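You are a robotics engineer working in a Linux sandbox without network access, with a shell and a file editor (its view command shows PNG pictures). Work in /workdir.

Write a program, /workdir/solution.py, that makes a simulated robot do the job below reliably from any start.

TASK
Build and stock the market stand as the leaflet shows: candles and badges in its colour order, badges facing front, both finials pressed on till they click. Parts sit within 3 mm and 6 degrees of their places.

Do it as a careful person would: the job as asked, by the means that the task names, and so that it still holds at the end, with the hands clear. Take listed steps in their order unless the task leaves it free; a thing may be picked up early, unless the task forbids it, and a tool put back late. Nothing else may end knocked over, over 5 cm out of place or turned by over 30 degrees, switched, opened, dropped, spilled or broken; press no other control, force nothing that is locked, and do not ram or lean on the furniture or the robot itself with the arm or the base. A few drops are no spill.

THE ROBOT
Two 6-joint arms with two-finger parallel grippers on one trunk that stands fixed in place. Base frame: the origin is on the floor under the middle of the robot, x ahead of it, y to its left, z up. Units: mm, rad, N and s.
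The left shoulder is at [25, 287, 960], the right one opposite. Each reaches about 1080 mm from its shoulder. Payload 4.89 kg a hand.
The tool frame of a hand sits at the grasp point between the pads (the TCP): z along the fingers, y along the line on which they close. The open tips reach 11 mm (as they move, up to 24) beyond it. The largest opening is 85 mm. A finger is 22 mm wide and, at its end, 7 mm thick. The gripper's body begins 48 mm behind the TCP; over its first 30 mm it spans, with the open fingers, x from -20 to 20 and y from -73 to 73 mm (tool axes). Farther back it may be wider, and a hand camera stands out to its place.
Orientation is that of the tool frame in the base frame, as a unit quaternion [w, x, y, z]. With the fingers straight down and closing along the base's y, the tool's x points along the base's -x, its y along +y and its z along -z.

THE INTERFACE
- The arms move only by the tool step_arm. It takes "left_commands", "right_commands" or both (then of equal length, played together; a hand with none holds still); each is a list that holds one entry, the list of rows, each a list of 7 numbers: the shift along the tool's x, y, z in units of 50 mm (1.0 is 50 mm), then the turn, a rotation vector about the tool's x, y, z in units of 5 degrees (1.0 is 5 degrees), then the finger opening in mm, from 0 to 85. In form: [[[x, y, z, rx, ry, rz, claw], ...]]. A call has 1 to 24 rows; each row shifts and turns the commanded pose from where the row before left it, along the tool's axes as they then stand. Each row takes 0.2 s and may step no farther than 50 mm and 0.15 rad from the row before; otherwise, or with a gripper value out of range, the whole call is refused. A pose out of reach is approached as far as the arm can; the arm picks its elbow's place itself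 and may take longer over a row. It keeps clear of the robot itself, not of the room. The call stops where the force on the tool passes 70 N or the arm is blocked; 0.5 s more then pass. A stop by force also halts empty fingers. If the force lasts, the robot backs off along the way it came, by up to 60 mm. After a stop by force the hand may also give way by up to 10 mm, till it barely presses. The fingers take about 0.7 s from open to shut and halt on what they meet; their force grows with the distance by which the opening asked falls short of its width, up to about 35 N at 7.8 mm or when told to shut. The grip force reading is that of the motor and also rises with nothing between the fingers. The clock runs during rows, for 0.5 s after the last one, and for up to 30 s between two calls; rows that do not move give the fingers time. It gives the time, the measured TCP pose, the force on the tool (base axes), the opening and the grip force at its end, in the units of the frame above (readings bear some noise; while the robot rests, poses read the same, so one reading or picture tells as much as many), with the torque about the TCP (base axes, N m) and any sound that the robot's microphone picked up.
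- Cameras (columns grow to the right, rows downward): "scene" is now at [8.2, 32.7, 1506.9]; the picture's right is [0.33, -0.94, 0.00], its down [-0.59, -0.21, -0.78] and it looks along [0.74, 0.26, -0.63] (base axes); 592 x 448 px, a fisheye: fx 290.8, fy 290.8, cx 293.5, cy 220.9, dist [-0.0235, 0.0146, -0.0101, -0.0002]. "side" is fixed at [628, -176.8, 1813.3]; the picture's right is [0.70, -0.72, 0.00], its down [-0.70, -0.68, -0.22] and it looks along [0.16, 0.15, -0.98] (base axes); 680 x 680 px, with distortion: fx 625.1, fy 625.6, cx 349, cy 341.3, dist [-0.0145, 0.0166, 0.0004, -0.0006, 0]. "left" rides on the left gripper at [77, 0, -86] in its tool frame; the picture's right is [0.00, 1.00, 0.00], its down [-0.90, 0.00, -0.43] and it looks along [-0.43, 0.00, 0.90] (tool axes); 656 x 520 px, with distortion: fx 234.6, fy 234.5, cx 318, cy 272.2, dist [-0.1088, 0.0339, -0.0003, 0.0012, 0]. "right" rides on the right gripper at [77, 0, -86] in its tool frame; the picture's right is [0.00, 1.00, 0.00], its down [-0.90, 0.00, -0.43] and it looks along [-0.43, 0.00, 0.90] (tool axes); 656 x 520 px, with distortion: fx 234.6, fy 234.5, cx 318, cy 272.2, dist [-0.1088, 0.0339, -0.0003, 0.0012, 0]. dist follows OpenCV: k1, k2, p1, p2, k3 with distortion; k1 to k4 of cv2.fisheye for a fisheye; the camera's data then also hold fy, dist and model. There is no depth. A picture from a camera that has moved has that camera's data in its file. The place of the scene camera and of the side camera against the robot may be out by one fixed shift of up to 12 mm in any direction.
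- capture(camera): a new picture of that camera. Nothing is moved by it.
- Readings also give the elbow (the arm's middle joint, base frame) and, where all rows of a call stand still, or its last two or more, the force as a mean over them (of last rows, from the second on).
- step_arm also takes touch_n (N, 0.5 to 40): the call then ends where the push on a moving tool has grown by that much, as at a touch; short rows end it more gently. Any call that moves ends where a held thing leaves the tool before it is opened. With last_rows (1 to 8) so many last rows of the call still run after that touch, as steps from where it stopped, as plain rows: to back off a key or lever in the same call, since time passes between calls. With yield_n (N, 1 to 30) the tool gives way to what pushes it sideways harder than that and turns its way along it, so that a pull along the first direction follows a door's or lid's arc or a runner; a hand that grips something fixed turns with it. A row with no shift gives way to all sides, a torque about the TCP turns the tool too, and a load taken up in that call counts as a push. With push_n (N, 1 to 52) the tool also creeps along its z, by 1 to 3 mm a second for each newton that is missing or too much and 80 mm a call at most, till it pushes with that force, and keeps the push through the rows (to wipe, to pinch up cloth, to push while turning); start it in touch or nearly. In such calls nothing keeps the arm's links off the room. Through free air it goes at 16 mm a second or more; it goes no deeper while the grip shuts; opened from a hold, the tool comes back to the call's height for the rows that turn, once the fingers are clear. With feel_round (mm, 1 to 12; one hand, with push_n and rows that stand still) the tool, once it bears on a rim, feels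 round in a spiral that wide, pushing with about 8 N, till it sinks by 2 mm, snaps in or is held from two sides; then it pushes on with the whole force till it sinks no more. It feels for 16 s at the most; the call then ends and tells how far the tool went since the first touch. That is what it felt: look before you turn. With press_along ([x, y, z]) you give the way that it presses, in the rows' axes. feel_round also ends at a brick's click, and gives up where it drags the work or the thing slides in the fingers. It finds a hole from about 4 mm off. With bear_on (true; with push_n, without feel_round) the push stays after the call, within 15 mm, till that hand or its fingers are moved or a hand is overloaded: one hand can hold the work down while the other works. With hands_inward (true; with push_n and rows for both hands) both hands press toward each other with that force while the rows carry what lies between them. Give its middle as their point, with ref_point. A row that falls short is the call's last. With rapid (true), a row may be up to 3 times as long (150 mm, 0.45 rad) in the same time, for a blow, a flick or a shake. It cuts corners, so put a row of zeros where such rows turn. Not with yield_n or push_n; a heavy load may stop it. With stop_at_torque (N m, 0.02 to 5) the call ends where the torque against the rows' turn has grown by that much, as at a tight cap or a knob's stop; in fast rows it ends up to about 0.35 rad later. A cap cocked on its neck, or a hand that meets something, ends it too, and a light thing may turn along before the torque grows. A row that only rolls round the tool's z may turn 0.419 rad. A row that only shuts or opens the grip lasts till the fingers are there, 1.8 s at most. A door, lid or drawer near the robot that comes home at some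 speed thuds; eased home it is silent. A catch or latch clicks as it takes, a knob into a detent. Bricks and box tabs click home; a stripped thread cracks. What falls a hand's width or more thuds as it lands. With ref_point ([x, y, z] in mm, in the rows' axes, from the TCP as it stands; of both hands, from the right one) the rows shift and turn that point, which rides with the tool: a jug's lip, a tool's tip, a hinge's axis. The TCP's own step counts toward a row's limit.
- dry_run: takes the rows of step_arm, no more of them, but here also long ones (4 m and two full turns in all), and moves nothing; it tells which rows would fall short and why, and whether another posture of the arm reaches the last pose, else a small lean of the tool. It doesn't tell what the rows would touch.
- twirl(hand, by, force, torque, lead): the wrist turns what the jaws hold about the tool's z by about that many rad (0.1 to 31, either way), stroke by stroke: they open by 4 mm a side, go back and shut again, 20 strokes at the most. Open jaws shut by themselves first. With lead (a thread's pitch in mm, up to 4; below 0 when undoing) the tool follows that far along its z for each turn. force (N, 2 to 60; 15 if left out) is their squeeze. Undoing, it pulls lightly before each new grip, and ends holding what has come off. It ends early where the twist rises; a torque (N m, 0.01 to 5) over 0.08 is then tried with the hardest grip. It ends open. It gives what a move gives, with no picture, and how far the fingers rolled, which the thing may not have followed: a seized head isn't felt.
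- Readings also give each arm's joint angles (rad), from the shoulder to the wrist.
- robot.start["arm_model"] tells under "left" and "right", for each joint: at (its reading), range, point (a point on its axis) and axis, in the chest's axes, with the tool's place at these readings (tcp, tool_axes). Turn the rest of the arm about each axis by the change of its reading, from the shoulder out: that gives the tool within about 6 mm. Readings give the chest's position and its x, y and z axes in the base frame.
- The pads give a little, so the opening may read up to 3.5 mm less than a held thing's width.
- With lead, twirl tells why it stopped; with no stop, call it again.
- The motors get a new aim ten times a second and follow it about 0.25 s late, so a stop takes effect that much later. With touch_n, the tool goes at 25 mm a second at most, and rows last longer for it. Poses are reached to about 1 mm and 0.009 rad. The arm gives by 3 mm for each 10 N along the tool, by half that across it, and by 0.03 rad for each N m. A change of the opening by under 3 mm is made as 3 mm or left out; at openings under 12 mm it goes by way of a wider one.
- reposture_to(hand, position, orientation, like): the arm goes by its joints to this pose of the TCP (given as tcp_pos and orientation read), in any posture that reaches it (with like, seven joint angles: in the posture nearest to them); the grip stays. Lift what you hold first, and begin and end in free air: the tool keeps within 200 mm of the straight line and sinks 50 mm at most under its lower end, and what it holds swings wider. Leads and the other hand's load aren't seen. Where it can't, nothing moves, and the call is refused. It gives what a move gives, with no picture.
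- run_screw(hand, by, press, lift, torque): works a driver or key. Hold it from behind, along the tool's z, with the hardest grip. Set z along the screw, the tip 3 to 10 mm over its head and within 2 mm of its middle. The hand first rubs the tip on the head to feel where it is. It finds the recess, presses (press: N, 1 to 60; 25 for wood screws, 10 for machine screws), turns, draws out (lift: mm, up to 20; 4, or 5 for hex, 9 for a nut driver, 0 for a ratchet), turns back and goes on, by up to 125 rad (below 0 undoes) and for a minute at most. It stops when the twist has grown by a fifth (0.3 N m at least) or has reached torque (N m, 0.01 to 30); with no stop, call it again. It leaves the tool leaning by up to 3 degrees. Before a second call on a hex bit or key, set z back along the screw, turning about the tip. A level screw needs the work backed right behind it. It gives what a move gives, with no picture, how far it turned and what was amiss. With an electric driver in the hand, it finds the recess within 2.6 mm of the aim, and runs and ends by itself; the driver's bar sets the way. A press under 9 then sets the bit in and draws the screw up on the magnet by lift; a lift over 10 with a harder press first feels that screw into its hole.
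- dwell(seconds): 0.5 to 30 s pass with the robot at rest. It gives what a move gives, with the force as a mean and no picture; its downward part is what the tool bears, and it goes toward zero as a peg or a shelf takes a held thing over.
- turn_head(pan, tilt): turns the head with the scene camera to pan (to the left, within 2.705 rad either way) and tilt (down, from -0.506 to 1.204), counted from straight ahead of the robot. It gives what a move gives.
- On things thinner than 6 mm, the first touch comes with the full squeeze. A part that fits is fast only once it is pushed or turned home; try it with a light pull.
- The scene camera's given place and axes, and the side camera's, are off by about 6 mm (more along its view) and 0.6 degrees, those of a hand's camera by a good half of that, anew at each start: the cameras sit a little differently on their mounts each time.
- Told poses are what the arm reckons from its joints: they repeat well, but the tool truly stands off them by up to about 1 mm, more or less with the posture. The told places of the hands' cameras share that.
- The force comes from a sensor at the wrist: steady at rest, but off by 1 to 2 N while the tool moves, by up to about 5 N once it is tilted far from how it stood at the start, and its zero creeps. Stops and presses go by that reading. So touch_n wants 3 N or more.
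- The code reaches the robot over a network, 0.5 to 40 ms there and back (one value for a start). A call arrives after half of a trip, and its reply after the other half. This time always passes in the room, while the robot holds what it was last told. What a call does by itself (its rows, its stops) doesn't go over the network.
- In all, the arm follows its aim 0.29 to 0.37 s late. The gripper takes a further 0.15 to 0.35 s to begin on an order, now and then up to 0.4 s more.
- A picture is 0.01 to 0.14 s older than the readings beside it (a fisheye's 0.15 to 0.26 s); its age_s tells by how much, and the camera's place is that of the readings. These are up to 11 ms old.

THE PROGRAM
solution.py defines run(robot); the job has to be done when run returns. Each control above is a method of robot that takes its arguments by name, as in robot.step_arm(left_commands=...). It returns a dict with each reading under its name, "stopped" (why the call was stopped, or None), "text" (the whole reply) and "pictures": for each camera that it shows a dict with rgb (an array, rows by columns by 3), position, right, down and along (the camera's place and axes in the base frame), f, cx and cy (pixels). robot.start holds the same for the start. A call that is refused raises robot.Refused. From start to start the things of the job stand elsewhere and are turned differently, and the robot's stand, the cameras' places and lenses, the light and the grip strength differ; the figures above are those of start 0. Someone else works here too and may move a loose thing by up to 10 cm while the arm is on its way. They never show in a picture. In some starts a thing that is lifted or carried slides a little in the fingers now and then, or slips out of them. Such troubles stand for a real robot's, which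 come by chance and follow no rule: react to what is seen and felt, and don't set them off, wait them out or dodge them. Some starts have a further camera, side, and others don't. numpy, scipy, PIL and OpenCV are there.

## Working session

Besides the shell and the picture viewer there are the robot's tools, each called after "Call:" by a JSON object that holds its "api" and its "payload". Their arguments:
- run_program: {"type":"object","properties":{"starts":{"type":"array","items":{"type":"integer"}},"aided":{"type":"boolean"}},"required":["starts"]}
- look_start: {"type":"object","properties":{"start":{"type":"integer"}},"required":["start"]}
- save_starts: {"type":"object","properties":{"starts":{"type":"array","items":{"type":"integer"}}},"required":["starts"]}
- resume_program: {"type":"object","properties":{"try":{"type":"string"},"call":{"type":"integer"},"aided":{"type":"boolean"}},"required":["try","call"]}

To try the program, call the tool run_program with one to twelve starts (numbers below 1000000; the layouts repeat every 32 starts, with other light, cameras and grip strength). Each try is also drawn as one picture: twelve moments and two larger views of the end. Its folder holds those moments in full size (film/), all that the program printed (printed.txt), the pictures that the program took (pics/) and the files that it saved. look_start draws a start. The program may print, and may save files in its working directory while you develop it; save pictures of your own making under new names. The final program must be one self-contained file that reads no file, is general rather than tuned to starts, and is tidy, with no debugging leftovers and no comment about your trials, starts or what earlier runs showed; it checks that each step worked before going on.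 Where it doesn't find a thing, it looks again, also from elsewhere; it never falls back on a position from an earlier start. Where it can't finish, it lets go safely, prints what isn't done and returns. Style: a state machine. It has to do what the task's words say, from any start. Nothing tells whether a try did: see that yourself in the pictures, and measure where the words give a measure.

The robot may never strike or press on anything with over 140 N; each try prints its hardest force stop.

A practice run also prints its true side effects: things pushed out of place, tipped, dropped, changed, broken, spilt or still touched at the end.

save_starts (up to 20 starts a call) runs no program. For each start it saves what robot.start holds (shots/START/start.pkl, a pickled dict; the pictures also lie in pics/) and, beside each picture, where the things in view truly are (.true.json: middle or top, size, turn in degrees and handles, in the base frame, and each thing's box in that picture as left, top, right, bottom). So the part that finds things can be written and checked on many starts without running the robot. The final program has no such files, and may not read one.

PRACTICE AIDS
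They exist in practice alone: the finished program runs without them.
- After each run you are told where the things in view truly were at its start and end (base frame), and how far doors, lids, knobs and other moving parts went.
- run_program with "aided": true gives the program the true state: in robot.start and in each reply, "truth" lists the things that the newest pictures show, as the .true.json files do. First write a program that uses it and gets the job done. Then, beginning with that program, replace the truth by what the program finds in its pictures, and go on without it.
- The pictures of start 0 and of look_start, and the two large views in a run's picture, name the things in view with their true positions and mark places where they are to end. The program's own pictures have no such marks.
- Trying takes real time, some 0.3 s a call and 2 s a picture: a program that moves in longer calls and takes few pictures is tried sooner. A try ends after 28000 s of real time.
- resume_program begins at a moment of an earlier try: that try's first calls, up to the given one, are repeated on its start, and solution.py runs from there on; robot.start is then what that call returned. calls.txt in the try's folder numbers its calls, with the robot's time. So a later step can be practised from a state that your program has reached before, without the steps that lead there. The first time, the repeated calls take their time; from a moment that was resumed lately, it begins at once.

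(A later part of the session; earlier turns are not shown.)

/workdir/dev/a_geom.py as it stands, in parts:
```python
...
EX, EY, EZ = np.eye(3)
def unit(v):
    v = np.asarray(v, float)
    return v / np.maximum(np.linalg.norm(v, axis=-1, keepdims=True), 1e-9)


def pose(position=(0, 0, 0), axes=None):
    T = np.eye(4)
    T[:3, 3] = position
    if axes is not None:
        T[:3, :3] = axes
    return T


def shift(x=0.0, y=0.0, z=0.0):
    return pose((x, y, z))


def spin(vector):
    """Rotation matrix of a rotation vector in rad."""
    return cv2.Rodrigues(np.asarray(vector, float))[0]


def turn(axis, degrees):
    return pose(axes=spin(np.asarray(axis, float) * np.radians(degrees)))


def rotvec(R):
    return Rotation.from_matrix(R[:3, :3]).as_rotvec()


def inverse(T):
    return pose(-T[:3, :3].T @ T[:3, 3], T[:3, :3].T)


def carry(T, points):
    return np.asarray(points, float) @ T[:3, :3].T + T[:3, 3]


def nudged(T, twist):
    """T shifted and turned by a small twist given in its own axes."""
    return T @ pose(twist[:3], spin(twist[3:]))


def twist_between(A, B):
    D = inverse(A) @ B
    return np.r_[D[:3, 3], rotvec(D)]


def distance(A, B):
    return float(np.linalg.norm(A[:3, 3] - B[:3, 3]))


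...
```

View /workdir/v/a.png

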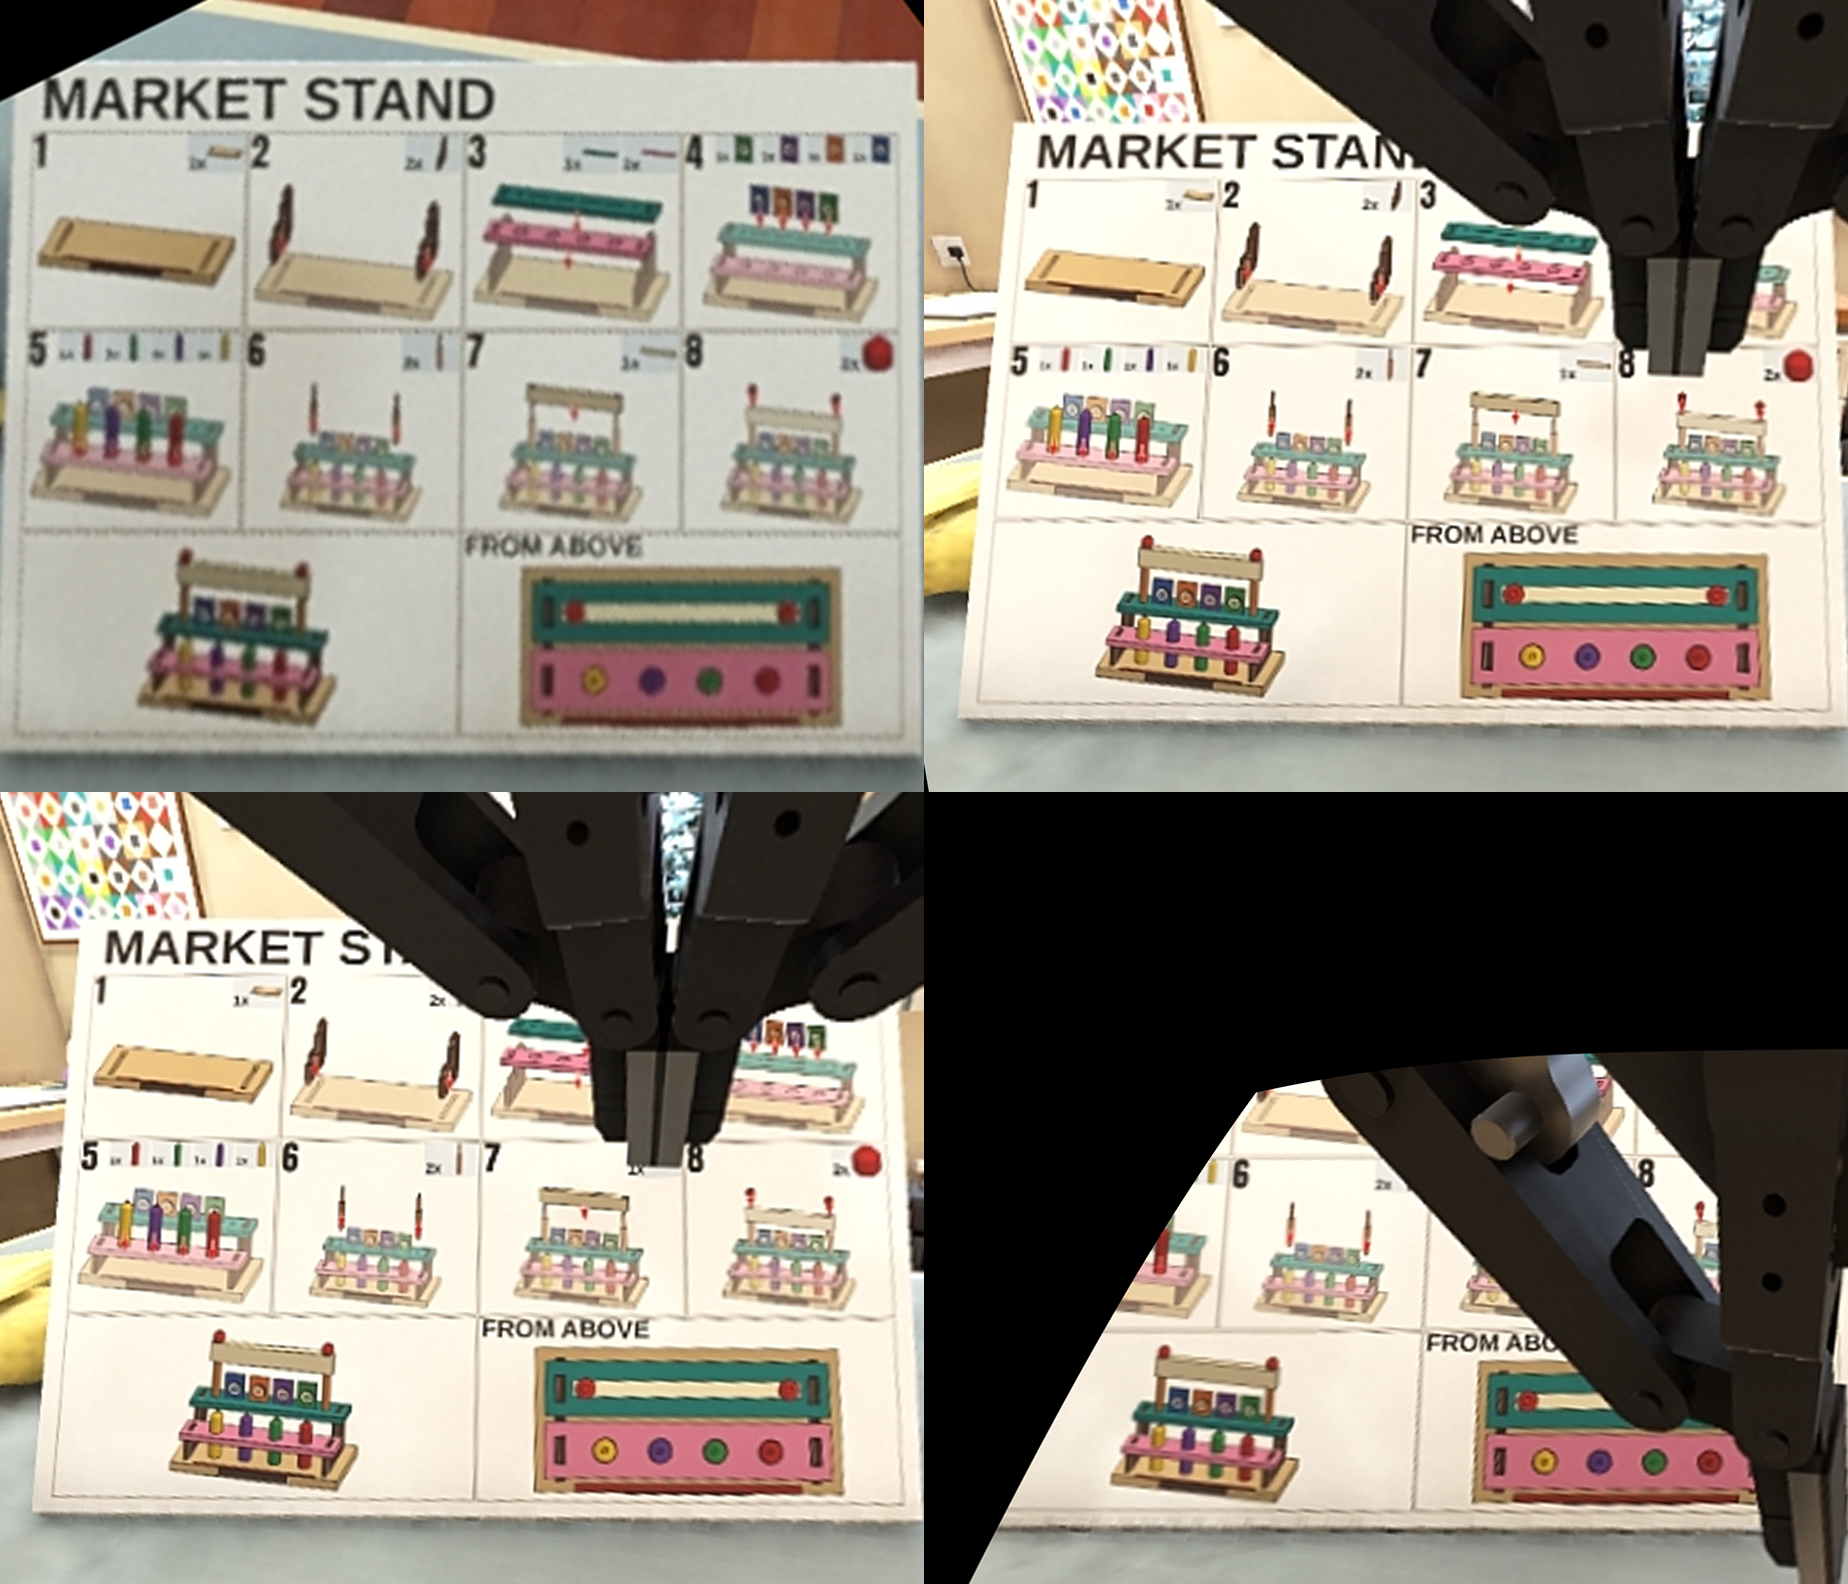

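```bash
cd /workdir; mkdir -p src; cp dev/a_geom.py src/a_geom.py; cat > src/b_shapes.py <<'E'
# ---------------------------------------------------------------------------
# Shapes
# ---------------------------------------------------------------------------

OUTLINE, RIM, PAINT = 0, 1, 2


class Shape:
    """Edges for the camera to match, boxes that hide or block, and marks of colour."""

    def __init__(self):
        self.rows = []          # point, tangent, two faces' normals, ways and widths, kind
        self.boxes = []         # middle and half size of boxes that enclose it
        self.cores = []         # the same of boxes that it encloses
        self.rounds = []        # radius, bottom and top of turned sections
        self.marks = []         # point, colour, and weight (below 0: not of that colour)

    def box(self, low, high, core=1.0):
        low, high = np.array(low, float), np.array(high, float)
        self.boxes.append(np.r_[(low + high) / 2, np.abs(high - low) / 2])
        self.cores.append(self.boxes[-1] * (1, 1, 1, core, core, 1))
        return self

    def sample(self, point, tangent, face_a, face_b, kind):
        self.rows.append(np.r_[point, tangent, face_a[0], face_a[1], face_a[2],
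                               face_b[0], face_b[1], face_b[2], kind])

    def edge(self, a, b, face_a, face_b, kind=OUTLINE, step=4.0):
        """A straight edge; a face is its normal, its way from the edge and its width."""
        a, b = np.array(a, float), np.array(b, float)
        length = np.linalg.norm(b - a)
        margin = min(1.5, length * 0.3) / length
        for s in np.linspace(margin, 1 - margin, max(2, int(length / step))):
            self.sample(a + s * (b - a), unit(b - a), face_a, face_b, kind)
        return self

    def prism(self, outline, low, high, axes=np.eye(3), kind=OUTLINE, step=4.0):
        """An anticlockwise outline drawn out along the third of the axes; a hole runs clockwise."""
        u, v, w = np.asarray(axes, float)
        corners = [x * u + y * v for x, y in outline]
        for before, a, b in zip(np.roll(corners, 1, 0), corners, np.roll(corners, -1, 0)):
            along, earlier = unit(b - a), unit(a - before)
            out, length = np.cross(along, w), np.linalg.norm(b - a)
            for level, up in ((high, w), (low, -w)):
                self.edge(a + level * w, b + level * w, (up, -out, 10), (out, -up, high - low), kind, step)
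            if kind == OUTLINE and np.cross(earlier, along) @ w > 0:
                self.edge(a + low * w, a + high * w, (out, along, length),
                          (np.cross(earlier, w), -earlier, np.linalg.norm(a - before)), kind, min(step, 2.0))
        return self

    def block(self, length, width, height, step=4.0):
        x, y = length / 2, width / 2
        self.prism([(-x, -y), (x, -y), (x, y), (-x, y)], 0, height, step=step)
        return self.box((-x, -y, 0), (x, y, height))

    def slot(self, x, y, length, width, low, high):
        a, b = length / 2, width / 2
        return self.prism([(x - a, y - b), (x - a, y + b), (x + a, y + b), (x + a, y - b)],
                          low, high, kind=RIM, step=3.0)

    def bore(self, x, y, radius, low, high):
        for out in compass(int(8 + 1.5 * radius)):
            for level, up in ((high, EZ), (low, -EZ)):
                self.sample(radius * out + (x, y, level), np.cross(EZ, out),
                            (up, out, 5), (-out, -up, high - low), RIM)
        return self

    def turned(self, radius, low, high, ends=(-1, 1)):
        self.rounds.append((radius, low, high))
        for out in compass(int(10 + 2 * radius)):
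            for end in ends:
                self.sample(radius * out + (0, 0, high if end > 0 else low), np.cross(EZ, out),
                            (end * EZ, -out, 2 * radius), (out, -end * EZ, high - low), OUTLINE)
        return self.box((-radius, -radius, low), (radius, radius, high), core=0.68)

    def mark(self, xs, ys, z, colour, weight, T=np.eye(4)):
        """A grid of marks that share the weight."""
        points = [(x, y, z) for x in xs for y in ys]
        self.marks += [(carry(T, p), colour, weight / len(points)) for p in points]
        return self

    def mark_top(self, length, width, z, colour, ring=0.5):
        """Marks just inside a top face, and just outside it, where its colour ends."""
        x, y = length / 2, width / 2
        xs, ys = np.linspace(5 - x, x - 5, 11), np.linspace(4 - y, y - 4, 2 + int(width / 45))
        self.mark(xs, ys, z, colour, 1.0)
        return self.mark(xs, (-y - 8, y + 8), z, colour, -ring).mark((-x - 8, x + 8), ys, z, colour, -ring / 2)

    def done(self):
        self.rows, self.boxes, self.cores = np.array(self.rows), np.array(self.boxes), np.array(self.cores)
        return self

    def edges_from(self, eye):
        """The edge samples, with the flanks of turned sections as seen from eye."""
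        flanks = Shape()
        reach, towards = np.hypot(*eye[:2]), np.arctan2(eye[1], eye[0])
        front = np.array([np.cos(towards), np.sin(towards), 0])
        for radius, low, high in self.rounds:
            for sign in (-1, 1) if reach > 1.3 * radius else ():
                out = spin(sign * np.arccos(radius / reach) * EZ) @ front
                flanks.edge(radius * out + low * EZ, radius * out + high * EZ,
                            (front, -out, 2 * radius), (-front, -out, 2 * radius), step=2.5)
        return np.vstack([self.rows, *flanks.rows])


def compass(count):
    return [np.array([np.cos(a), np.sin(a), 0]) for a in np.linspace(0, 2 * np.pi, count, endpoint=False)]


def finger_reach(opening):
    """How far the finger tips stand beyond the TCP."""
    return float(np.sqrt(57.5 ** 2 - (opening / 2 - 5.7) ** 2) - 33.0)


def finger_boxes(opening):
    """Middle and half size, in the tool's axes, of boxes that enclose the fingers."""
    inner, tip = opening / 2, finger_reach(opening)
    shape = Shape()
    for side in (-1, 1):
        shape.box((-11, side * inner, tip - 38), (11, side * (inner + 7.5), tip))
        shape.box((-13.5, side * (inner + 5), tip - 42), (13.5, side * (inner + 14), tip - 5))
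        shape.box((-20, side * inner * 0.6, -52), (20, side * (inner + 28), tip - 37))
    return np.array(shape.boxes)


PALM = np.array(Shape().box((-20, -73, -80), (20, 73, -48)).boxes)
HAND_BODY = np.array(Shape().box((-20, -73, -80), (20, 73, -48)).box((-42, -48, -290), (42, 48, -78))
                     .box((20, -32, -130), (102, 32, -70)).boxes)


# ---------------------------------------------------------------------------
# The kit. A part's origin is the middle of its foot; the fingers close along its y.
# ---------------------------------------------------------------------------

TABLE_Z = 740.0
RACK_Z = 756.0
TRAY_TOP = 18.0
ROW = np.array([-1.5, -0.5, 0.5, 1.5])
SHEET = turn(EX, 60.0)          # the leaflet's face from the middle of its foot: x right, y up the page


def base_shape():
    shape = Shape().block(300, 140, 20).mark_top(300, 140, 20, "wood")
    for x in (-1, 1):
        shape.slot(125 * x, 0, 9.9, 101, 5, 20)
        shape.edge((110 * x, -62, 20.3), (110 * x, -69, 20.3), (EZ, -x * EX, 7), (EZ, x * EX, 10), PAINT, 2)
    shape.edge((-110, -62, 20.3), (110, -62, 20.3), (EZ, -EY, 7), (EZ, EY, 10), PAINT)
    shape.mark((-125, 125), np.linspace(-40, 40, 5), 20, "dark", 0.5)
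    return shape.mark(np.linspace(-100, 100, 9), (-65,), 20, "red", 0.4)


def side_shape():
    outline = [(-50, 0), (50, 0), (50, 15), (60, 15), (60, 87), (43, 87), (43, 100), (17, 100), (17, 87),
               (0, 87), (0, 51), (-17, 51), (-17, 64), (-43, 64), (-43, 51), (-60, 51), (-60, 15), (-50, 15)]
    shape = Shape().prism(outline, -4.5, 4.5, (EX, EZ, -EY), step=3)
    for x0, x1, z0, z1 in ((-50, 50, 0, 15), (-60, 60, 15, 51), (0, 60, 51, 87),
                           (-43, -17, 51, 64), (17, 43, 87, 100)):
        shape.box((x0, -4.5, z0), (x1, 4.5, z1))
    return shape


def shelf_shape(colour):
    shape = Shape().block(280, 54, 12).mark_top(280, 54, 12, colour)
    for x in (-1, 1):
        shape.slot(125 * x, 0, 10, 27, 0, 12)
        if colour == "teal":
            shape.bore(100 * x, 0, 3.85, 0, 12)
    for i in ROW:
        if colour == "teal":
            shape.slot(44 * i, 0, 37, 2.8, 0, 12)
        else:
            shape.bore(54 * i, 0, 11.7, 0, 12)
    return shape


def sign_shape():
    shape = Shape().block(224, 16, 36).bore(-100, 0, 4.35, 0, 36).bore(100, 0, 4.35, 0, 36)
    return shape.mark_top(224, 16, 36, "cream")


def tray_shape():
    shape = Shape().block(240, 290, TRAY_TOP, step=6).mark_top(240, 290, TRAY_TOP, "wood")
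    return shape.mark((35, 90), (30, 70, 110), 50, "brown", 0.4)


def leaflet_shape():
    shape = Shape().prism([(-210, 0), (210, 0), (210, 297), (-210, 297)], -2, 0, SHEET[:3, :3].T, step=8)
    for up in range(0, 297, 33):
        low, high = carry(SHEET, (-212, up, 0)), carry(SHEET, (212, up + 33, 0))
        shape.box(low, (high[0], 200, high[2]), core=0.0)
    across = np.linspace(45, 150, 6)
    shape.mark(across, (8, 26), 0, "pink", 1.0, SHEET).mark(across, (40, 60), 0, "teal", 1.0, SHEET)
    shape.mark((-190, -170, -30, -10, 10, 185), (15, 50), 0, "cream", 0.5, SHEET)
    return shape.mark(np.linspace(-190, 190, 6), (-14,), 0, "cream", -0.3)


SHAPES = {name: shape.done() for name, shape in {
    "base": base_shape(),
    "tray": tray_shape(),
    "leaflet": leaflet_shape(),
    "side": side_shape(),
    "candle shelf": shelf_shape("pink"),
    "badge shelf": shelf_shape("teal"),
    "sign": sign_shape(),
    "badge": Shape().block(36, 2, 56, step=3).box((-13, -5, 17), (13, -1, 43), core=0.7),
    "candle": Shape().turned(11, 0, 73, ends=(-1,)).box((-6, -6, 73), (6, 6, 85), core=0.2),
    "post": Shape().turned(3.5, 0, 12, (-1,)).turned(7, 12, 82).turned(4, 82, 119, (1,)).turned(2.6, 119, 127, (1,)),
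    "finial": Shape().turned(10, 0, 10, ends=(-1,)).box((-7, -7, 10), (7, 7, 18), core=0.5)
                     .mark((-4, 4), (-4, 4), 12, "red", 1.0).mark((-16, 16), (-16, 16), 8, "red", -1.0),
}.items()}


class Thing:
    """Something in the room. Its pose counts from its parent, from the tool that holds it, or from the base frame."""

    def __init__(self, kind, colour, T, parent=None):
        self.kind, self.colour, self.shape = kind, colour, SHAPES[kind]
        self.pose, self.parent, self.holder = T, parent, None
        self.pivot = np.zeros(3)

    def __str__(self):
        return f"{self.colour} {self.kind}"

    def world(self, view=None):
        if self.holder:
            return (view.tool if view and view.hand is self.holder else self.holder.tool) @ self.pose
        return self.parent.world() @ self.pose if self.parent else self.pose

    def lineage(self):
        return [self] + (self.parent.lineage() if self.parent else [])

    def put(self, T, parent=None):
        """Let it rest at the pose T in the base frame, and go with the parent from now on."""
        self.pose = inverse(parent.world()) @ T if parent else T
        self.parent, self.holder, self.pivot = parent, None, np.zeros(3)


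E
cat > src/c_fit.py <<'E'
# ---------------------------------------------------------------------------
# Pictures, and fitting shapes to their edges
# ---------------------------------------------------------------------------

EDGE_NOISE = 0.8                # pixels; generous, as neighbouring samples err together
MOUNT_SPREAD = (4.0, 0.45)      # mm and degrees by which a camera may sit off its told place
POSE_SPREAD = (0.2, 0.04)       # the same for the pose that a picture was taken from

# Colour: hue range in degrees, saturation range, brightness range.
COLOURS = {
    "wood": ((20, 70), (0.08, 0.62), (90, 999)),
    "cream": ((-180, 180), (0.0, 0.45), (110, 999)),
    "dark": ((-180, 180), (0.0, 1.0), (0, 130)),
    "brown": ((5, 34), (0.25, 0.9), (18, 190)),
    "amber": ((16, 40), (0.45, 1.0), (70, 999)),
    "teal": ((162, 198), (0.33, 1.0), (35, 999)),
    "pink": ((-70, -10), (0.06, 0.7), (70, 999)),
    "red": ((-14, 11), (0.45, 1.0), (45, 999)),
    "orange": ((14, 40), (0.55, 1.0), (60, 999)),
    "yellow": ((40, 64), (0.5, 1.0), (70, 999)),
    "green": ((95, 156), (0.3, 1.0), (25, 999)),
    "blue": ((204, 240), (0.4, 1.0), (30, 999)),
    "purple": ((250, 296), (0.3, 1.0), (30, 999)),
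}


def is_colour(rgb, name):
    hsv = cv2.cvtColor(np.asarray(rgb, np.float32).reshape(-1, 1, 3), cv2.COLOR_RGB2HSV)
    hue, sat, val = [channel.reshape(rgb.shape[:-1]) for channel in hsv[:, 0].T]
    (h0, h1), (s0, s1), (v0, v1) = COLOURS[name]
    return ((hue - h0) % 360 <= h1 - h0) & (sat >= s0) & (sat <= s1) & (val >= v0) & (val <= v1)


def camera_pose(picture):
    u, _, vt = np.linalg.svd(np.array([picture["right"], picture["down"], picture["along"]], float).T)
    return pose(picture["position"], u @ vt)


class View:
    """A hand camera's picture with the pose that it was taken from."""

    def __init__(self, hand, picture, opening):
        self.hand, self.opening = hand, opening
        self.rgb = np.asarray(picture["rgb"], np.float32)
        self.told_tool = camera_pose(picture) @ inverse(hand.told_mount)
        self.focal = np.array([picture["f"], picture.get("fy", picture["f"])], float)
        self.centre = np.array([picture["cx"], picture["cy"]], float)
        self.dist = np.r_[picture.get("dist", []), np.zeros(5)][:5]
        self.wobble = np.zeros(6)

    @property
    def eye(self):
        return nudged(self.told_tool @ self.hand.mount, self.wobble)

    @property
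    def tool(self):
        return self.eye @ inverse(self.hand.mount)

    def lens(self, local):
        """Pixels of points given in the camera's axes."""
        k1, k2, p1, p2, k3 = self.dist
        depth = np.maximum(local[..., 2], 1.0)
        x, y = local[..., 0] / depth, local[..., 1] / depth
        r2 = np.minimum(x * x + y * y, 3.5)
        radial = 1 + r2 * (k1 + r2 * (k2 + r2 * k3))
        bent = np.stack([x * radial + 2 * p1 * x * y + p2 * (r2 + 2 * x * x),
                         y * radial + p1 * (r2 + 2 * y * y) + 2 * p2 * x * y], -1)
        return np.clip(bent, -9, 9) * self.focal + self.centre

    def pixels(self, points):
        return self.lens(carry(inverse(self.eye), points))

    def inside(self, uv, margin=6):
        height, width = self.rgb.shape[:2]
        return ((uv[..., 0] > margin) & (uv[..., 0] < width - 1 - margin)
                & (uv[..., 1] > margin) & (uv[..., 1] < height - 1 - margin))

    def shows(self, points):
        """Which points are in the picture and not behind the gripper."""
        gripper = np.vstack([finger_boxes(self.opening), PALM])
        return self.inside(self.pixels(points)) & ~hidden(self.eye[:3, 3], points, [(self.tool, gripper)], 1.0, 2.0)

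    def colours(self, uv):
        flat = uv.reshape(-1, 2).astype(np.float32)
        padded = np.zeros((-(-max(len(flat), 1) // 512) * 512, 2), np.float32)
        padded[:len(flat)] = flat
        out = cv2.remap(self.rgb, padded.reshape(-1, 512, 2), None, cv2.INTER_LINEAR,
                        borderMode=cv2.BORDER_REPLICATE)
        return out.reshape(-1, 3)[:len(flat)].reshape(*uv.shape[:-1], 3)


def hidden(eye, points, solids, grow, slack):
    """Which points are hidden from eye by the solids, each a pose with its boxes."""
    blocked = np.zeros(len(points), bool)
    for T, boxes in solids:
        back = inverse(T)
        start = carry(back, eye)
        ray = carry(back, points) - start
        length = np.linalg.norm(ray, axis=1)
        ray = np.where(np.abs(ray) < 1e-6, 1e-6, ray)[:, None]
        half = np.maximum(boxes[:, 3:] + grow, 0.05)
        a, b = (boxes[:, :3] - half - start) / ray, (boxes[:, :3] + half - start) / ray
        enter, leave = np.minimum(a, b).max(2), np.maximum(a, b).min(2)
        blocked |= ((enter < leave) & (leave > 0) & (enter < (1 - slack / length)[:, None])).any(1)
    return blocked


def visible_edges(view, thing, others):
    """A thing's edge samples that the view shows: rows, pixels, outward normals, creases and trust."""
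    T, eye = thing.world(view), view.eye[:3, 3]
    local_eye = carry(inverse(T), eye)
    rows = thing.shape.edges_from(local_eye)
    sight = unit(local_eye - rows[:, :3])
    shows_a, shows_b = (sight * rows[:, 6:9]).sum(1) > 0.03, (sight * rows[:, 13:16]).sum(1) > 0.03
    keep = np.where(rows[:, 20] == OUTLINE, shows_a | shows_b, shows_a) & view.shows(carry(T, rows[:, :3]))
    rows, shows_a, shows_b = rows[keep], shows_a[keep], shows_b[keep]
    world = carry(T, rows[:, :3])
    uv = view.pixels(world)
    along = view.pixels(carry(T, rows[:, :3] + rows[:, 3:6])) - uv
    normal = unit(along[:, ::-1] * (1, -1))
    width_a, width_b = [((view.pixels(carry(T, rows[:, :3] + rows[:, i:i + 3] * rows[:, i + 3:i + 4])) - uv)
                         * normal).sum(1) for i in (9, 16)]
    normal *= -np.sign(np.where(shows_a, width_a, width_b))[:, None]
    narrow = (shows_a & (np.abs(width_a) < 2.2)) | (shows_b & (np.abs(width_b) < 2.2) & (rows[:, 20] == OUTLINE))
    crease = shows_a & shows_b & (rows[:, 20] == OUTLINE)
    keep = (np.linalg.norm(along, axis=1) > 0.25) & ~(narrow & crease)
    keep &= ~hidden(eye, world, [(T, thing.shape.cores)], -0.4, 1.2)
    keep &= ~hidden(eye, world, [(o.world(view), o.shape.boxes) for o in others if o is not thing], 0.3, 3.0)
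    trust = np.where(narrow, 0.4, 1.0) * np.where(crease, 0.6, 1.0)
    return rows[keep], uv[keep], normal[keep], crease[keep], trust[keep]


class Match:
    """For each of a thing's edge samples in a view, the edges within reach pixels that could be it."""

    def __init__(self, view, thing, others, reach):
        self.view, self.thing = view, thing
        rows, uv, self.normal, self.crease, trust = visible_edges(view, thing, others)
        self.points, kind = rows[:, :3], rows[:, 20]
        if len(rows) == 0:
            return
        across = np.arange(-reach - 3, reach + 3.1, 0.5)
        tangent = self.normal[:, ::-1] * (1, -1)
        grid = (uv[:, None, None] + across[None, :, None, None] * self.normal[:, None, None]
                + np.array([-1.5, -0.5, 0.5, 1.5])[None, None, :, None] * tangent[:, None, None])
        profile = view.colours(grid).mean(2)
        slope = 2 * gaussian_filter1d(profile, 1.3, axis=1, order=1, mode="nearest")
        strength = np.linalg.norm(slope, axis=2)
        own = is_colour(profile, thing.colour)
        if (kind == PAINT).any():
            own = np.where((kind == PAINT)[:, None], is_colour(profile, "red"), own | is_colour(profile, "red"))
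        here, before, after = strength[:, 6:-6], strength[:, 5:-7], strength[:, 7:-5]
        good = (here > before) & (here >= after) & (here > 4.0) & (own[:, 3:-9] | own[:, 1:-11])
        good &= (kind != RIM)[:, None] | (slope[:, 6:-6].sum(2) < 0)
        score = np.where(good, here, 0.0)
        score = np.where(score > 0.3 * score.max(1, keepdims=True), score, 0.0)
        offset = across[6:-6] + 0.25 * (before - after) / np.minimum(before + after - 2 * here, -1e-6)
        best = np.argsort(-score, 1)[:, :3]
        score = np.take_along_axis(score, best, 1)
        self.found = ((uv * self.normal).sum(1)[:, None]
                      + np.where(score > 0, np.take_along_axis(offset, best, 1), 1e3))
        self.trust = trust[:, None] * np.minimum(score / 15.0, 1.0)

    def errors(self):
        """Pixels from each sample to its nearest candidate, their weights, and the samples in the camera's axes."""
        local = carry(inverse(self.view.eye) @ self.thing.world(self.view), self.points)
        errors = self.found - (self.view.lens(local) * self.normal).sum(1)[:, None]
        nearest = np.abs(errors).argmin(1)[:, None]
        return np.take_along_axis(errors, nearest, 1)[:, 0], np.take_along_axis(self.trust, nearest, 1)[:, 0], local


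def matches_of(views, things, others, reach):
    found = [Match(view, thing, others, reach) for view in views for thing in things]
    return [match for match in found if len(match.points)]


def edge_count(views, things, others):
    """How many of the things' outline samples lie on an edge of the pictures, and how many are in sight."""
    errors = [m.errors()[0][~m.crease] for m in matches_of(views, things, others, 2)]
    errors = np.concatenate(errors) if errors else np.zeros(0)
    return int((np.abs(errors) < 1.2).sum()), len(errors)


def agreement(views, things, others):
    found, in_sight = edge_count(views, things, others)
    return found / max(in_sight, 10)


def fit(views, free, others, reaches=(6, 3, 2), calibrate=False):
    """Move things until their edges lie on those of the pictures.

    free maps each thing to the spread that its pose may have: mm along and degrees about its
    own axes. With calibrate the cameras' mounts move too.
    """
    hands = list(dict.fromkeys(view.hand for view in views)) if calibrate else []
    owners = {**free, **dict.fromkeys(views, POSE_SPREAD), **dict.fromkeys(hands, MOUNT_SPREAD)}
    column = {owner: slice(6 * i, 6 * i + 6) for i, owner in enumerate(owners)}
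    spread = np.array([np.repeat(values, 6 // len(values)) for values in owners.values()], float)
    stiffness = 1 / np.maximum(np.c_[spread[:, :3], np.radians(spread[:, 3:])].ravel(), 1e-6) ** 2
    start = {thing: thing.pose @ pose(thing.pivot) for thing in free}

    for reach in reaches:
        matches = matches_of(views, free, others, reach)
        for cutoff in np.geomspace(reach + 1.0, max(1.2, reach / 3), 4):
            drift = np.concatenate([twist_between(start[t], t.pose @ pose(t.pivot)) for t in free]
                                   + [v.wobble for v in views] + [twist_between(h.told_mount, h.mount) for h in hands])
            H, g = np.diag(stiffness), -stiffness * drift
            for match in matches:
                view = match.view
                error, weight, local = match.errors()
                weight = weight * np.maximum(1 - (error / cutoff) ** 2, 0) ** 2 / EDGE_NOISE ** 2
                uv = view.lens(local)
                slope = np.stack([((view.lens(local + 0.05 * e) - uv) * match.normal).sum(1) / 0.05
                                  for e in np.eye(3)], 1)
                blocks = {}
                for thing in match.thing.lineage():
                    if thing in free:
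                        frame = inverse(view.eye) @ thing.world(view) @ pose(thing.pivot)
                        own = slope @ frame[:3, :3]
                        blocks[thing] = np.c_[own, np.cross(carry(inverse(frame), local), own)]
                if match.thing.holder is not view.hand:
                    for owner in (view, view.hand) if calibrate else (view,):
                        blocks[owner] = -np.c_[slope, np.cross(local, slope)]
                J, used = np.hstack(list(blocks.values())), np.r_[tuple(column[owner] for owner in blocks)]
                H[np.ix_(used, used)] += J.T @ (J * weight[:, None])
                g[used] += J.T @ (weight * np.clip(error, -50, 50))
            step = np.linalg.solve(H, g)
            for thing in free:
                thing.pose = nudged(thing.pose @ pose(thing.pivot), step[column[thing]]) @ pose(-thing.pivot)
            for view in views:
                view.wobble = view.wobble + step[column[view]]
            for hand in hands:
                hand.mount = nudged(hand.mount, step[column[hand]])


E
cat > src/e_arm.py <<'E'
# ---------------------------------------------------------------------------
# The arms
# ---------------------------------------------------------------------------

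DOWN = turn(EY, 180)            # the tool with its fingers down and its camera on the robot's side
ARM_LENGTH = 817.0              # upper arm and forearm
WRIST_LINK, TOOL_LENGTH = 100.0, 242.0
MAX_STRETCH = ARM_LENGTH - 9.0
MAX_ROLL = 168.0
WRIST_BOX = np.array([[0, 0, 0, 55, 55, 55]], float)


class Trouble(Exception):
    """A step did not work out."""


def tool_pose(position, yaw=0.0, tilt=0.0, cant=0.0):
    """Tilt swings the fingers away from the camera's side; cant swings them along the closing line."""
    return pose(position) @ turn(EZ, yaw) @ turn(EX, cant) @ turn(EY, -tilt) @ DOWN


def tool_angles(T):
    yaw, cant, pitch = Rotation.from_matrix((T @ DOWN)[:3, :3]).as_euler("ZXY", degrees=True)
    return np.array([yaw, -pitch, cant])


class Hand:
    """One arm with its gripper and camera."""

    def __init__(self, robot, name):
        self.robot, self.name = robot, name
        self.sign = 1.0 if name == "left" else -1.0
        start, model = robot.start, robot.start["arm_model"][name]
        points = np.array(model["point"], float)
        self.shoulder = points[0] + start["chest position"]
        self.offset = float((points[5] - points[0]) @ np.array(model["axis"][1]))
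        u, _, vt = np.linalg.svd(np.array(model["tool_axes"], float).T)
        self.told_mount = inverse(pose(start[name + "_tcp_pos"], u @ vt)) @ camera_pose(start["pictures"][name])
        self.mount = self.told_mount.copy()
        self.claw, self.load = 85.0, None
        self.note(start)

    def note(self, reply):
        w, x, y, z = reply[self.name + "_orientation"]
        self.tool = pose(reply[self.name + "_tcp_pos"], Rotation.from_quat([x, y, z, w]).as_matrix())
        self.force = np.array(reply[self.name + "_force"], float)
        self.opening = float(reply[self.name + "_opening"])
        self.stopped, self.text = reply.get("stopped"), reply.get("text", "")

    def posture(self, T):
        """Stretch of the arm, roll of the last joint, and the places of the wrist's joints, for a tool pose."""
        z = T[:3, 2]
        wrist = T[:3, 3] - TOOL_LENGTH * z
        dx, dy, _ = wrist - self.shoulder
        heading = np.arctan2(dy, dx) - np.arcsin(np.clip(self.offset / np.hypot(dx, dy), -1, 1))
        across = np.array([-np.sin(heading), np.cos(heading), 0])
        link = unit(np.cross(z, across))
        knuckle = wrist - WRIST_LINK * link
        forearm_end = knuckle - self.offset * across
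        roll = np.degrees(np.arctan2(np.cross(link, T[:3, 0]) @ z, -link @ T[:3, 0]))
        return float(np.linalg.norm(forearm_end - self.shoulder)), float(roll), (knuckle, forearm_end)

    def reaches(self, T):
        stretch, roll, _ = self.posture(T)
        return stretch <= MAX_STRETCH and abs(roll) <= MAX_ROLL

    def within_reach(self, T):
        """The pose, drawn level toward the shoulder as far as is needed to reach it."""
        for _ in range(8):
            excess = self.posture(T)[0] - MAX_STRETCH
            if excess <= 0:
                break
            T = pose(unit((self.shoulder - T[:3, 3]) * (1, 1, 0)) * (excess + 1.0)) @ T
        return T

    def solids(self, T, opening):
        wrist = [(pose(point), WRIST_BOX) for point in self.posture(T)[2]]
        return [(T, np.vstack([finger_boxes(opening), HAND_BODY]))] + wrist

    def line(self, A, B, step=45.0):
        """Poses from A to B, turning the way round that the last joint allows."""
        first, last = tool_angles(A), tool_angles(B)
        wanted = self.posture(B)[1] - self.posture(A)[1]
        change = last - first
        change[0] -= 360 * np.round((change[0] - wanted) / 360)
        count = int(max(1, np.ceil(distance(A, B) / step), np.ceil(np.abs(change).sum() / 8.0)))
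        poses = [tool_pose(A[:3, 3] + s * (B[:3, 3] - A[:3, 3]), *(first + s * change))
                 for s in np.arange(1, count + 1) / count]
        return [self.within_reach(T) for T in poses[:-1]] + [B]

    def follow(self, poses, **options):
        """Go through the poses; False where the move was stopped."""
        rows, last = [], self.tool
        for T in poses:
            twist = twist_between(last, T)
            count = int(max(1, np.ceil(np.linalg.norm(twist[:3]) / 49), np.ceil(np.linalg.norm(twist[3:]) / 0.145)))
            for i in range(count):
                along = spin(twist[3:] * i / count).T @ twist[:3]
                rows.append([*along / count / 50, *np.degrees(twist[3:]) / count / 5])
            last = T
        for chunk in np.array_split(np.array(rows), -(-len(rows) // 24)):
            self.send(chunk, **options)
            if self.stopped:
                return False
        return True

    def send(self, rows, **options):
        commands = [[[float(v) for v in row] + [float(self.claw)] for row in rows]]
        self.note(self.robot.step_arm(**{self.name + "_commands": commands}, **options))

    def go(self, T, step=45.0, **options):
        return self.follow(self.line(self.tool, T, step), **options)

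    def grip(self, opening):
        self.claw = opening
        self.send(np.zeros((1, 6)))

    def look(self):
        reply = self.robot.capture(camera=self.name)
        view = View(self, reply["pictures"][self.name], self.opening)
        self.tool = view.told_tool
        return view


E
cat > dev/lib.py <<'E'
import glob,pickle,sys,os,json,time
def source(skip=()): return ''.join(open(f).read() for f in sorted(glob.glob('/workdir/src/*.py')) if os.path.basename(f)[0] not in skip)
exec(compile(source(),'src','exec'))
np.set_printoptions(suppress=True,precision=2,linewidth=200)
class FakeRobot:
    def __init__(s,n): s.start=pickle.load(open(f'/workdir/shots/{n%32}/start.pkl','rb'))
def truth(n):
    th={}
    for f in glob.glob(f'/workdir/shots/{n%32}/pics/*.true.json'):
        for t in json.load(open(f))['things']: th[(t['name'],tuple(t['centre']))]=t
    return [th[k] for k in sorted(th)]
def draw(v,things,k=2,allt=None):
    im=cv2.resize(np.clip(v.rgb[:,:,::-1],0,255).astype(np.uint8),None,fx=k,fy=k,interpolation=cv2.INTER_CUBIC)
    for m in matches_of([v],things,allt or things,2):
        e,w,loc=m.errors()
        for p,ee in zip(v.lens(loc),e):
            c=(0,255,0) if abs(ee)<.5 else (0,200,255) if abs(ee)<1.2 else (0,0,255)
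            cv2.circle(im,tuple(np.round(((p+.5)*k-.5)*8).astype(int)),7,c,-1,cv2.LINE_AA,3)
    return im
def grid(ims,c,name='/workdir/v/a.png'):
    ims=list(ims)
    while len(ims)%c: ims.append(ims[0]*0)
    cv2.imwrite(name,np.vstack([np.hstack(ims[i:i+c]) for i in range(0,len(ims),c)]))
def P(x,y,z,yaw=0): return shift(x,y,z)@turn(EZ,yaw)
E
python3 - <<'E'
exec(open('/workdir/dev/lib.py').read())
for n in (0,1,14,20):
    r=FakeRobot(n)
    for nm in ('left','right'):
        h=Hand(r,nm); q=r.start[nm+'_joint angles']
        s,roll,pts=h.posture(h.tool)
        print(nm,round(h.offset,1),h.told_mount[:3,3],np.degrees(rotvec(h.told_mount)),round(s,1),round(np.sqrt(425**2+392**2+2*425*392*np.cos(q[3])),1),round(roll,1),round(np.degrees(q[6]),1),tool_angles(h.tool),pts[1],r.start['arm_model'][nm]['point'][4])
h=Hand(FakeRobot(0),'left'); print(h.posture(tool_pose((700,300,900),40))[1],h.posture(tool_pose((700,300,900),0))[1],tool_pose((0,0,0),0,30)[:3,2],tool_angles(tool_pose((0,0,0),130,30,5)))
E
```

```text
left -134.0 [ 76.38  -0.12 -86.03] [-19.94 -20.01  88.41] 529.8 529.6 14.9 14.9 [0.11 0.   0.11] [ 476.33  309.88 1268.45] [474.6, 303.2, 308.6]
right 134.0 [ 75.66   0.84 -86.35] [-19.91 -20.03  88.41] 472.0 472.3 7.3 -7.3 [-0.  0.  0.] [ 423.59 -466.48 1257.3 ] [424.6, -459.6, 297.4]
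left -134.0 [ 76.22  -0.17 -85.88] [-20.   -19.91  88.41] 548.1 548.3 11.0 11.0 [-0.  0.  0.] [ 453.51  343.89 1333.8 ] [452.2, 337.0, 373.8]
right 134.0 [ 75.76   0.77 -86.35] [-20.03 -19.91  88.39] 524.3 524.6 13.5 -13.5 [-0.11 -0.    0.11] [ 471.88 -519.65 1268.65] [473.7, -512.8, 308.9]
left -134.0 [ 76.28  -0.01 -85.92] [-19.91 -20.02  88.34] 563.3 563.5 2.9 2.9 [-0.  0.  0.] [ 489.81  398.33 1323.6 ] [489.4, 391.6, 363.6]
right 134.0 [ 75.39   0.72 -85.91] [-19.89 -20.01  88.33] 395.8 395.8 53.5 -53.4 [-0.  0.  0.] [ 210.17 -622.59 1265.2 ] [216.2, -618.6, 305.1]
left -134.0 [ 76.64  -0.16 -86.05] [-20.04 -19.96  88.42] 506.1 506.0 12.5 12.6 [-0.11  0.11  0.  ] [ 464.43  329.3  1250.4 ] [462.7, 322.3, 290.5]
right 134.0 [ 75.63   0.75 -86.28] [-20.03 -19.93  88.44] 368.8 368.9 54.1 -54.1 [-0.  0.  0.] [ 209.41 -626.08 1226.7 ] [215.4, -622.2, 266.8]
38.75013899592405 -1.2498610040759532 [ 0.5   0.   -0.87] [130.  30.   5.]
```

```bash
cd /workdir; cat > dev/x4.py <<'E'
import pickle
def run(robot):
    shots=[]
    H={n:Hand(robot,n) for n in ('left','right')}
    def snap(h,tag):
        r=robot.capture(camera=h.name); d=dict(r['pictures'][h.name]); d.update(cam=h.name,tag=tag,opening=h.opening,tool=h.tool); shots.append(d)
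    def view(h,p,yaw=0,tilt=0):
        T=h.within_reach(tool_pose(p,yaw,tilt)); ok=h.go(T); snap(h,f'{p} {yaw} {tilt}')
        if not ok or distance(T,h.tool)>2: print(h.name,p,ok,h.stopped,round(distance(T,h.tool),1))
    L,R=H['left'],H['right']
    L.claw=R.claw=20
    L.go(tool_pose((480,450,1050)))
    view(R,(860,-290,1000)); view(R,(880,-240,980),0,20); view(R,(790,10,1000)); view(R,(870,10,1000),0,20)
    view(R,(800,20,960),70); view(R,(800,-60,960),-60)
    view(R,(900,-20,950),0,45)
    R.go(tool_pose((480,-450,1050)))
    view(L,(800,320,1000)); view(L,(900,320,980),0,10); view(L,(820,260,950),-70); view(L,(820,340,950),70); view(L,(820,60,1000))
    pickle.dump((robot.start,shots),open('shots.pkl','wb'))
E
cat src/a_geom.py src/b_shapes.py src/c_fit.py src/e_arm.py dev/x4.py > solution.py
```

```text
(no output)
```

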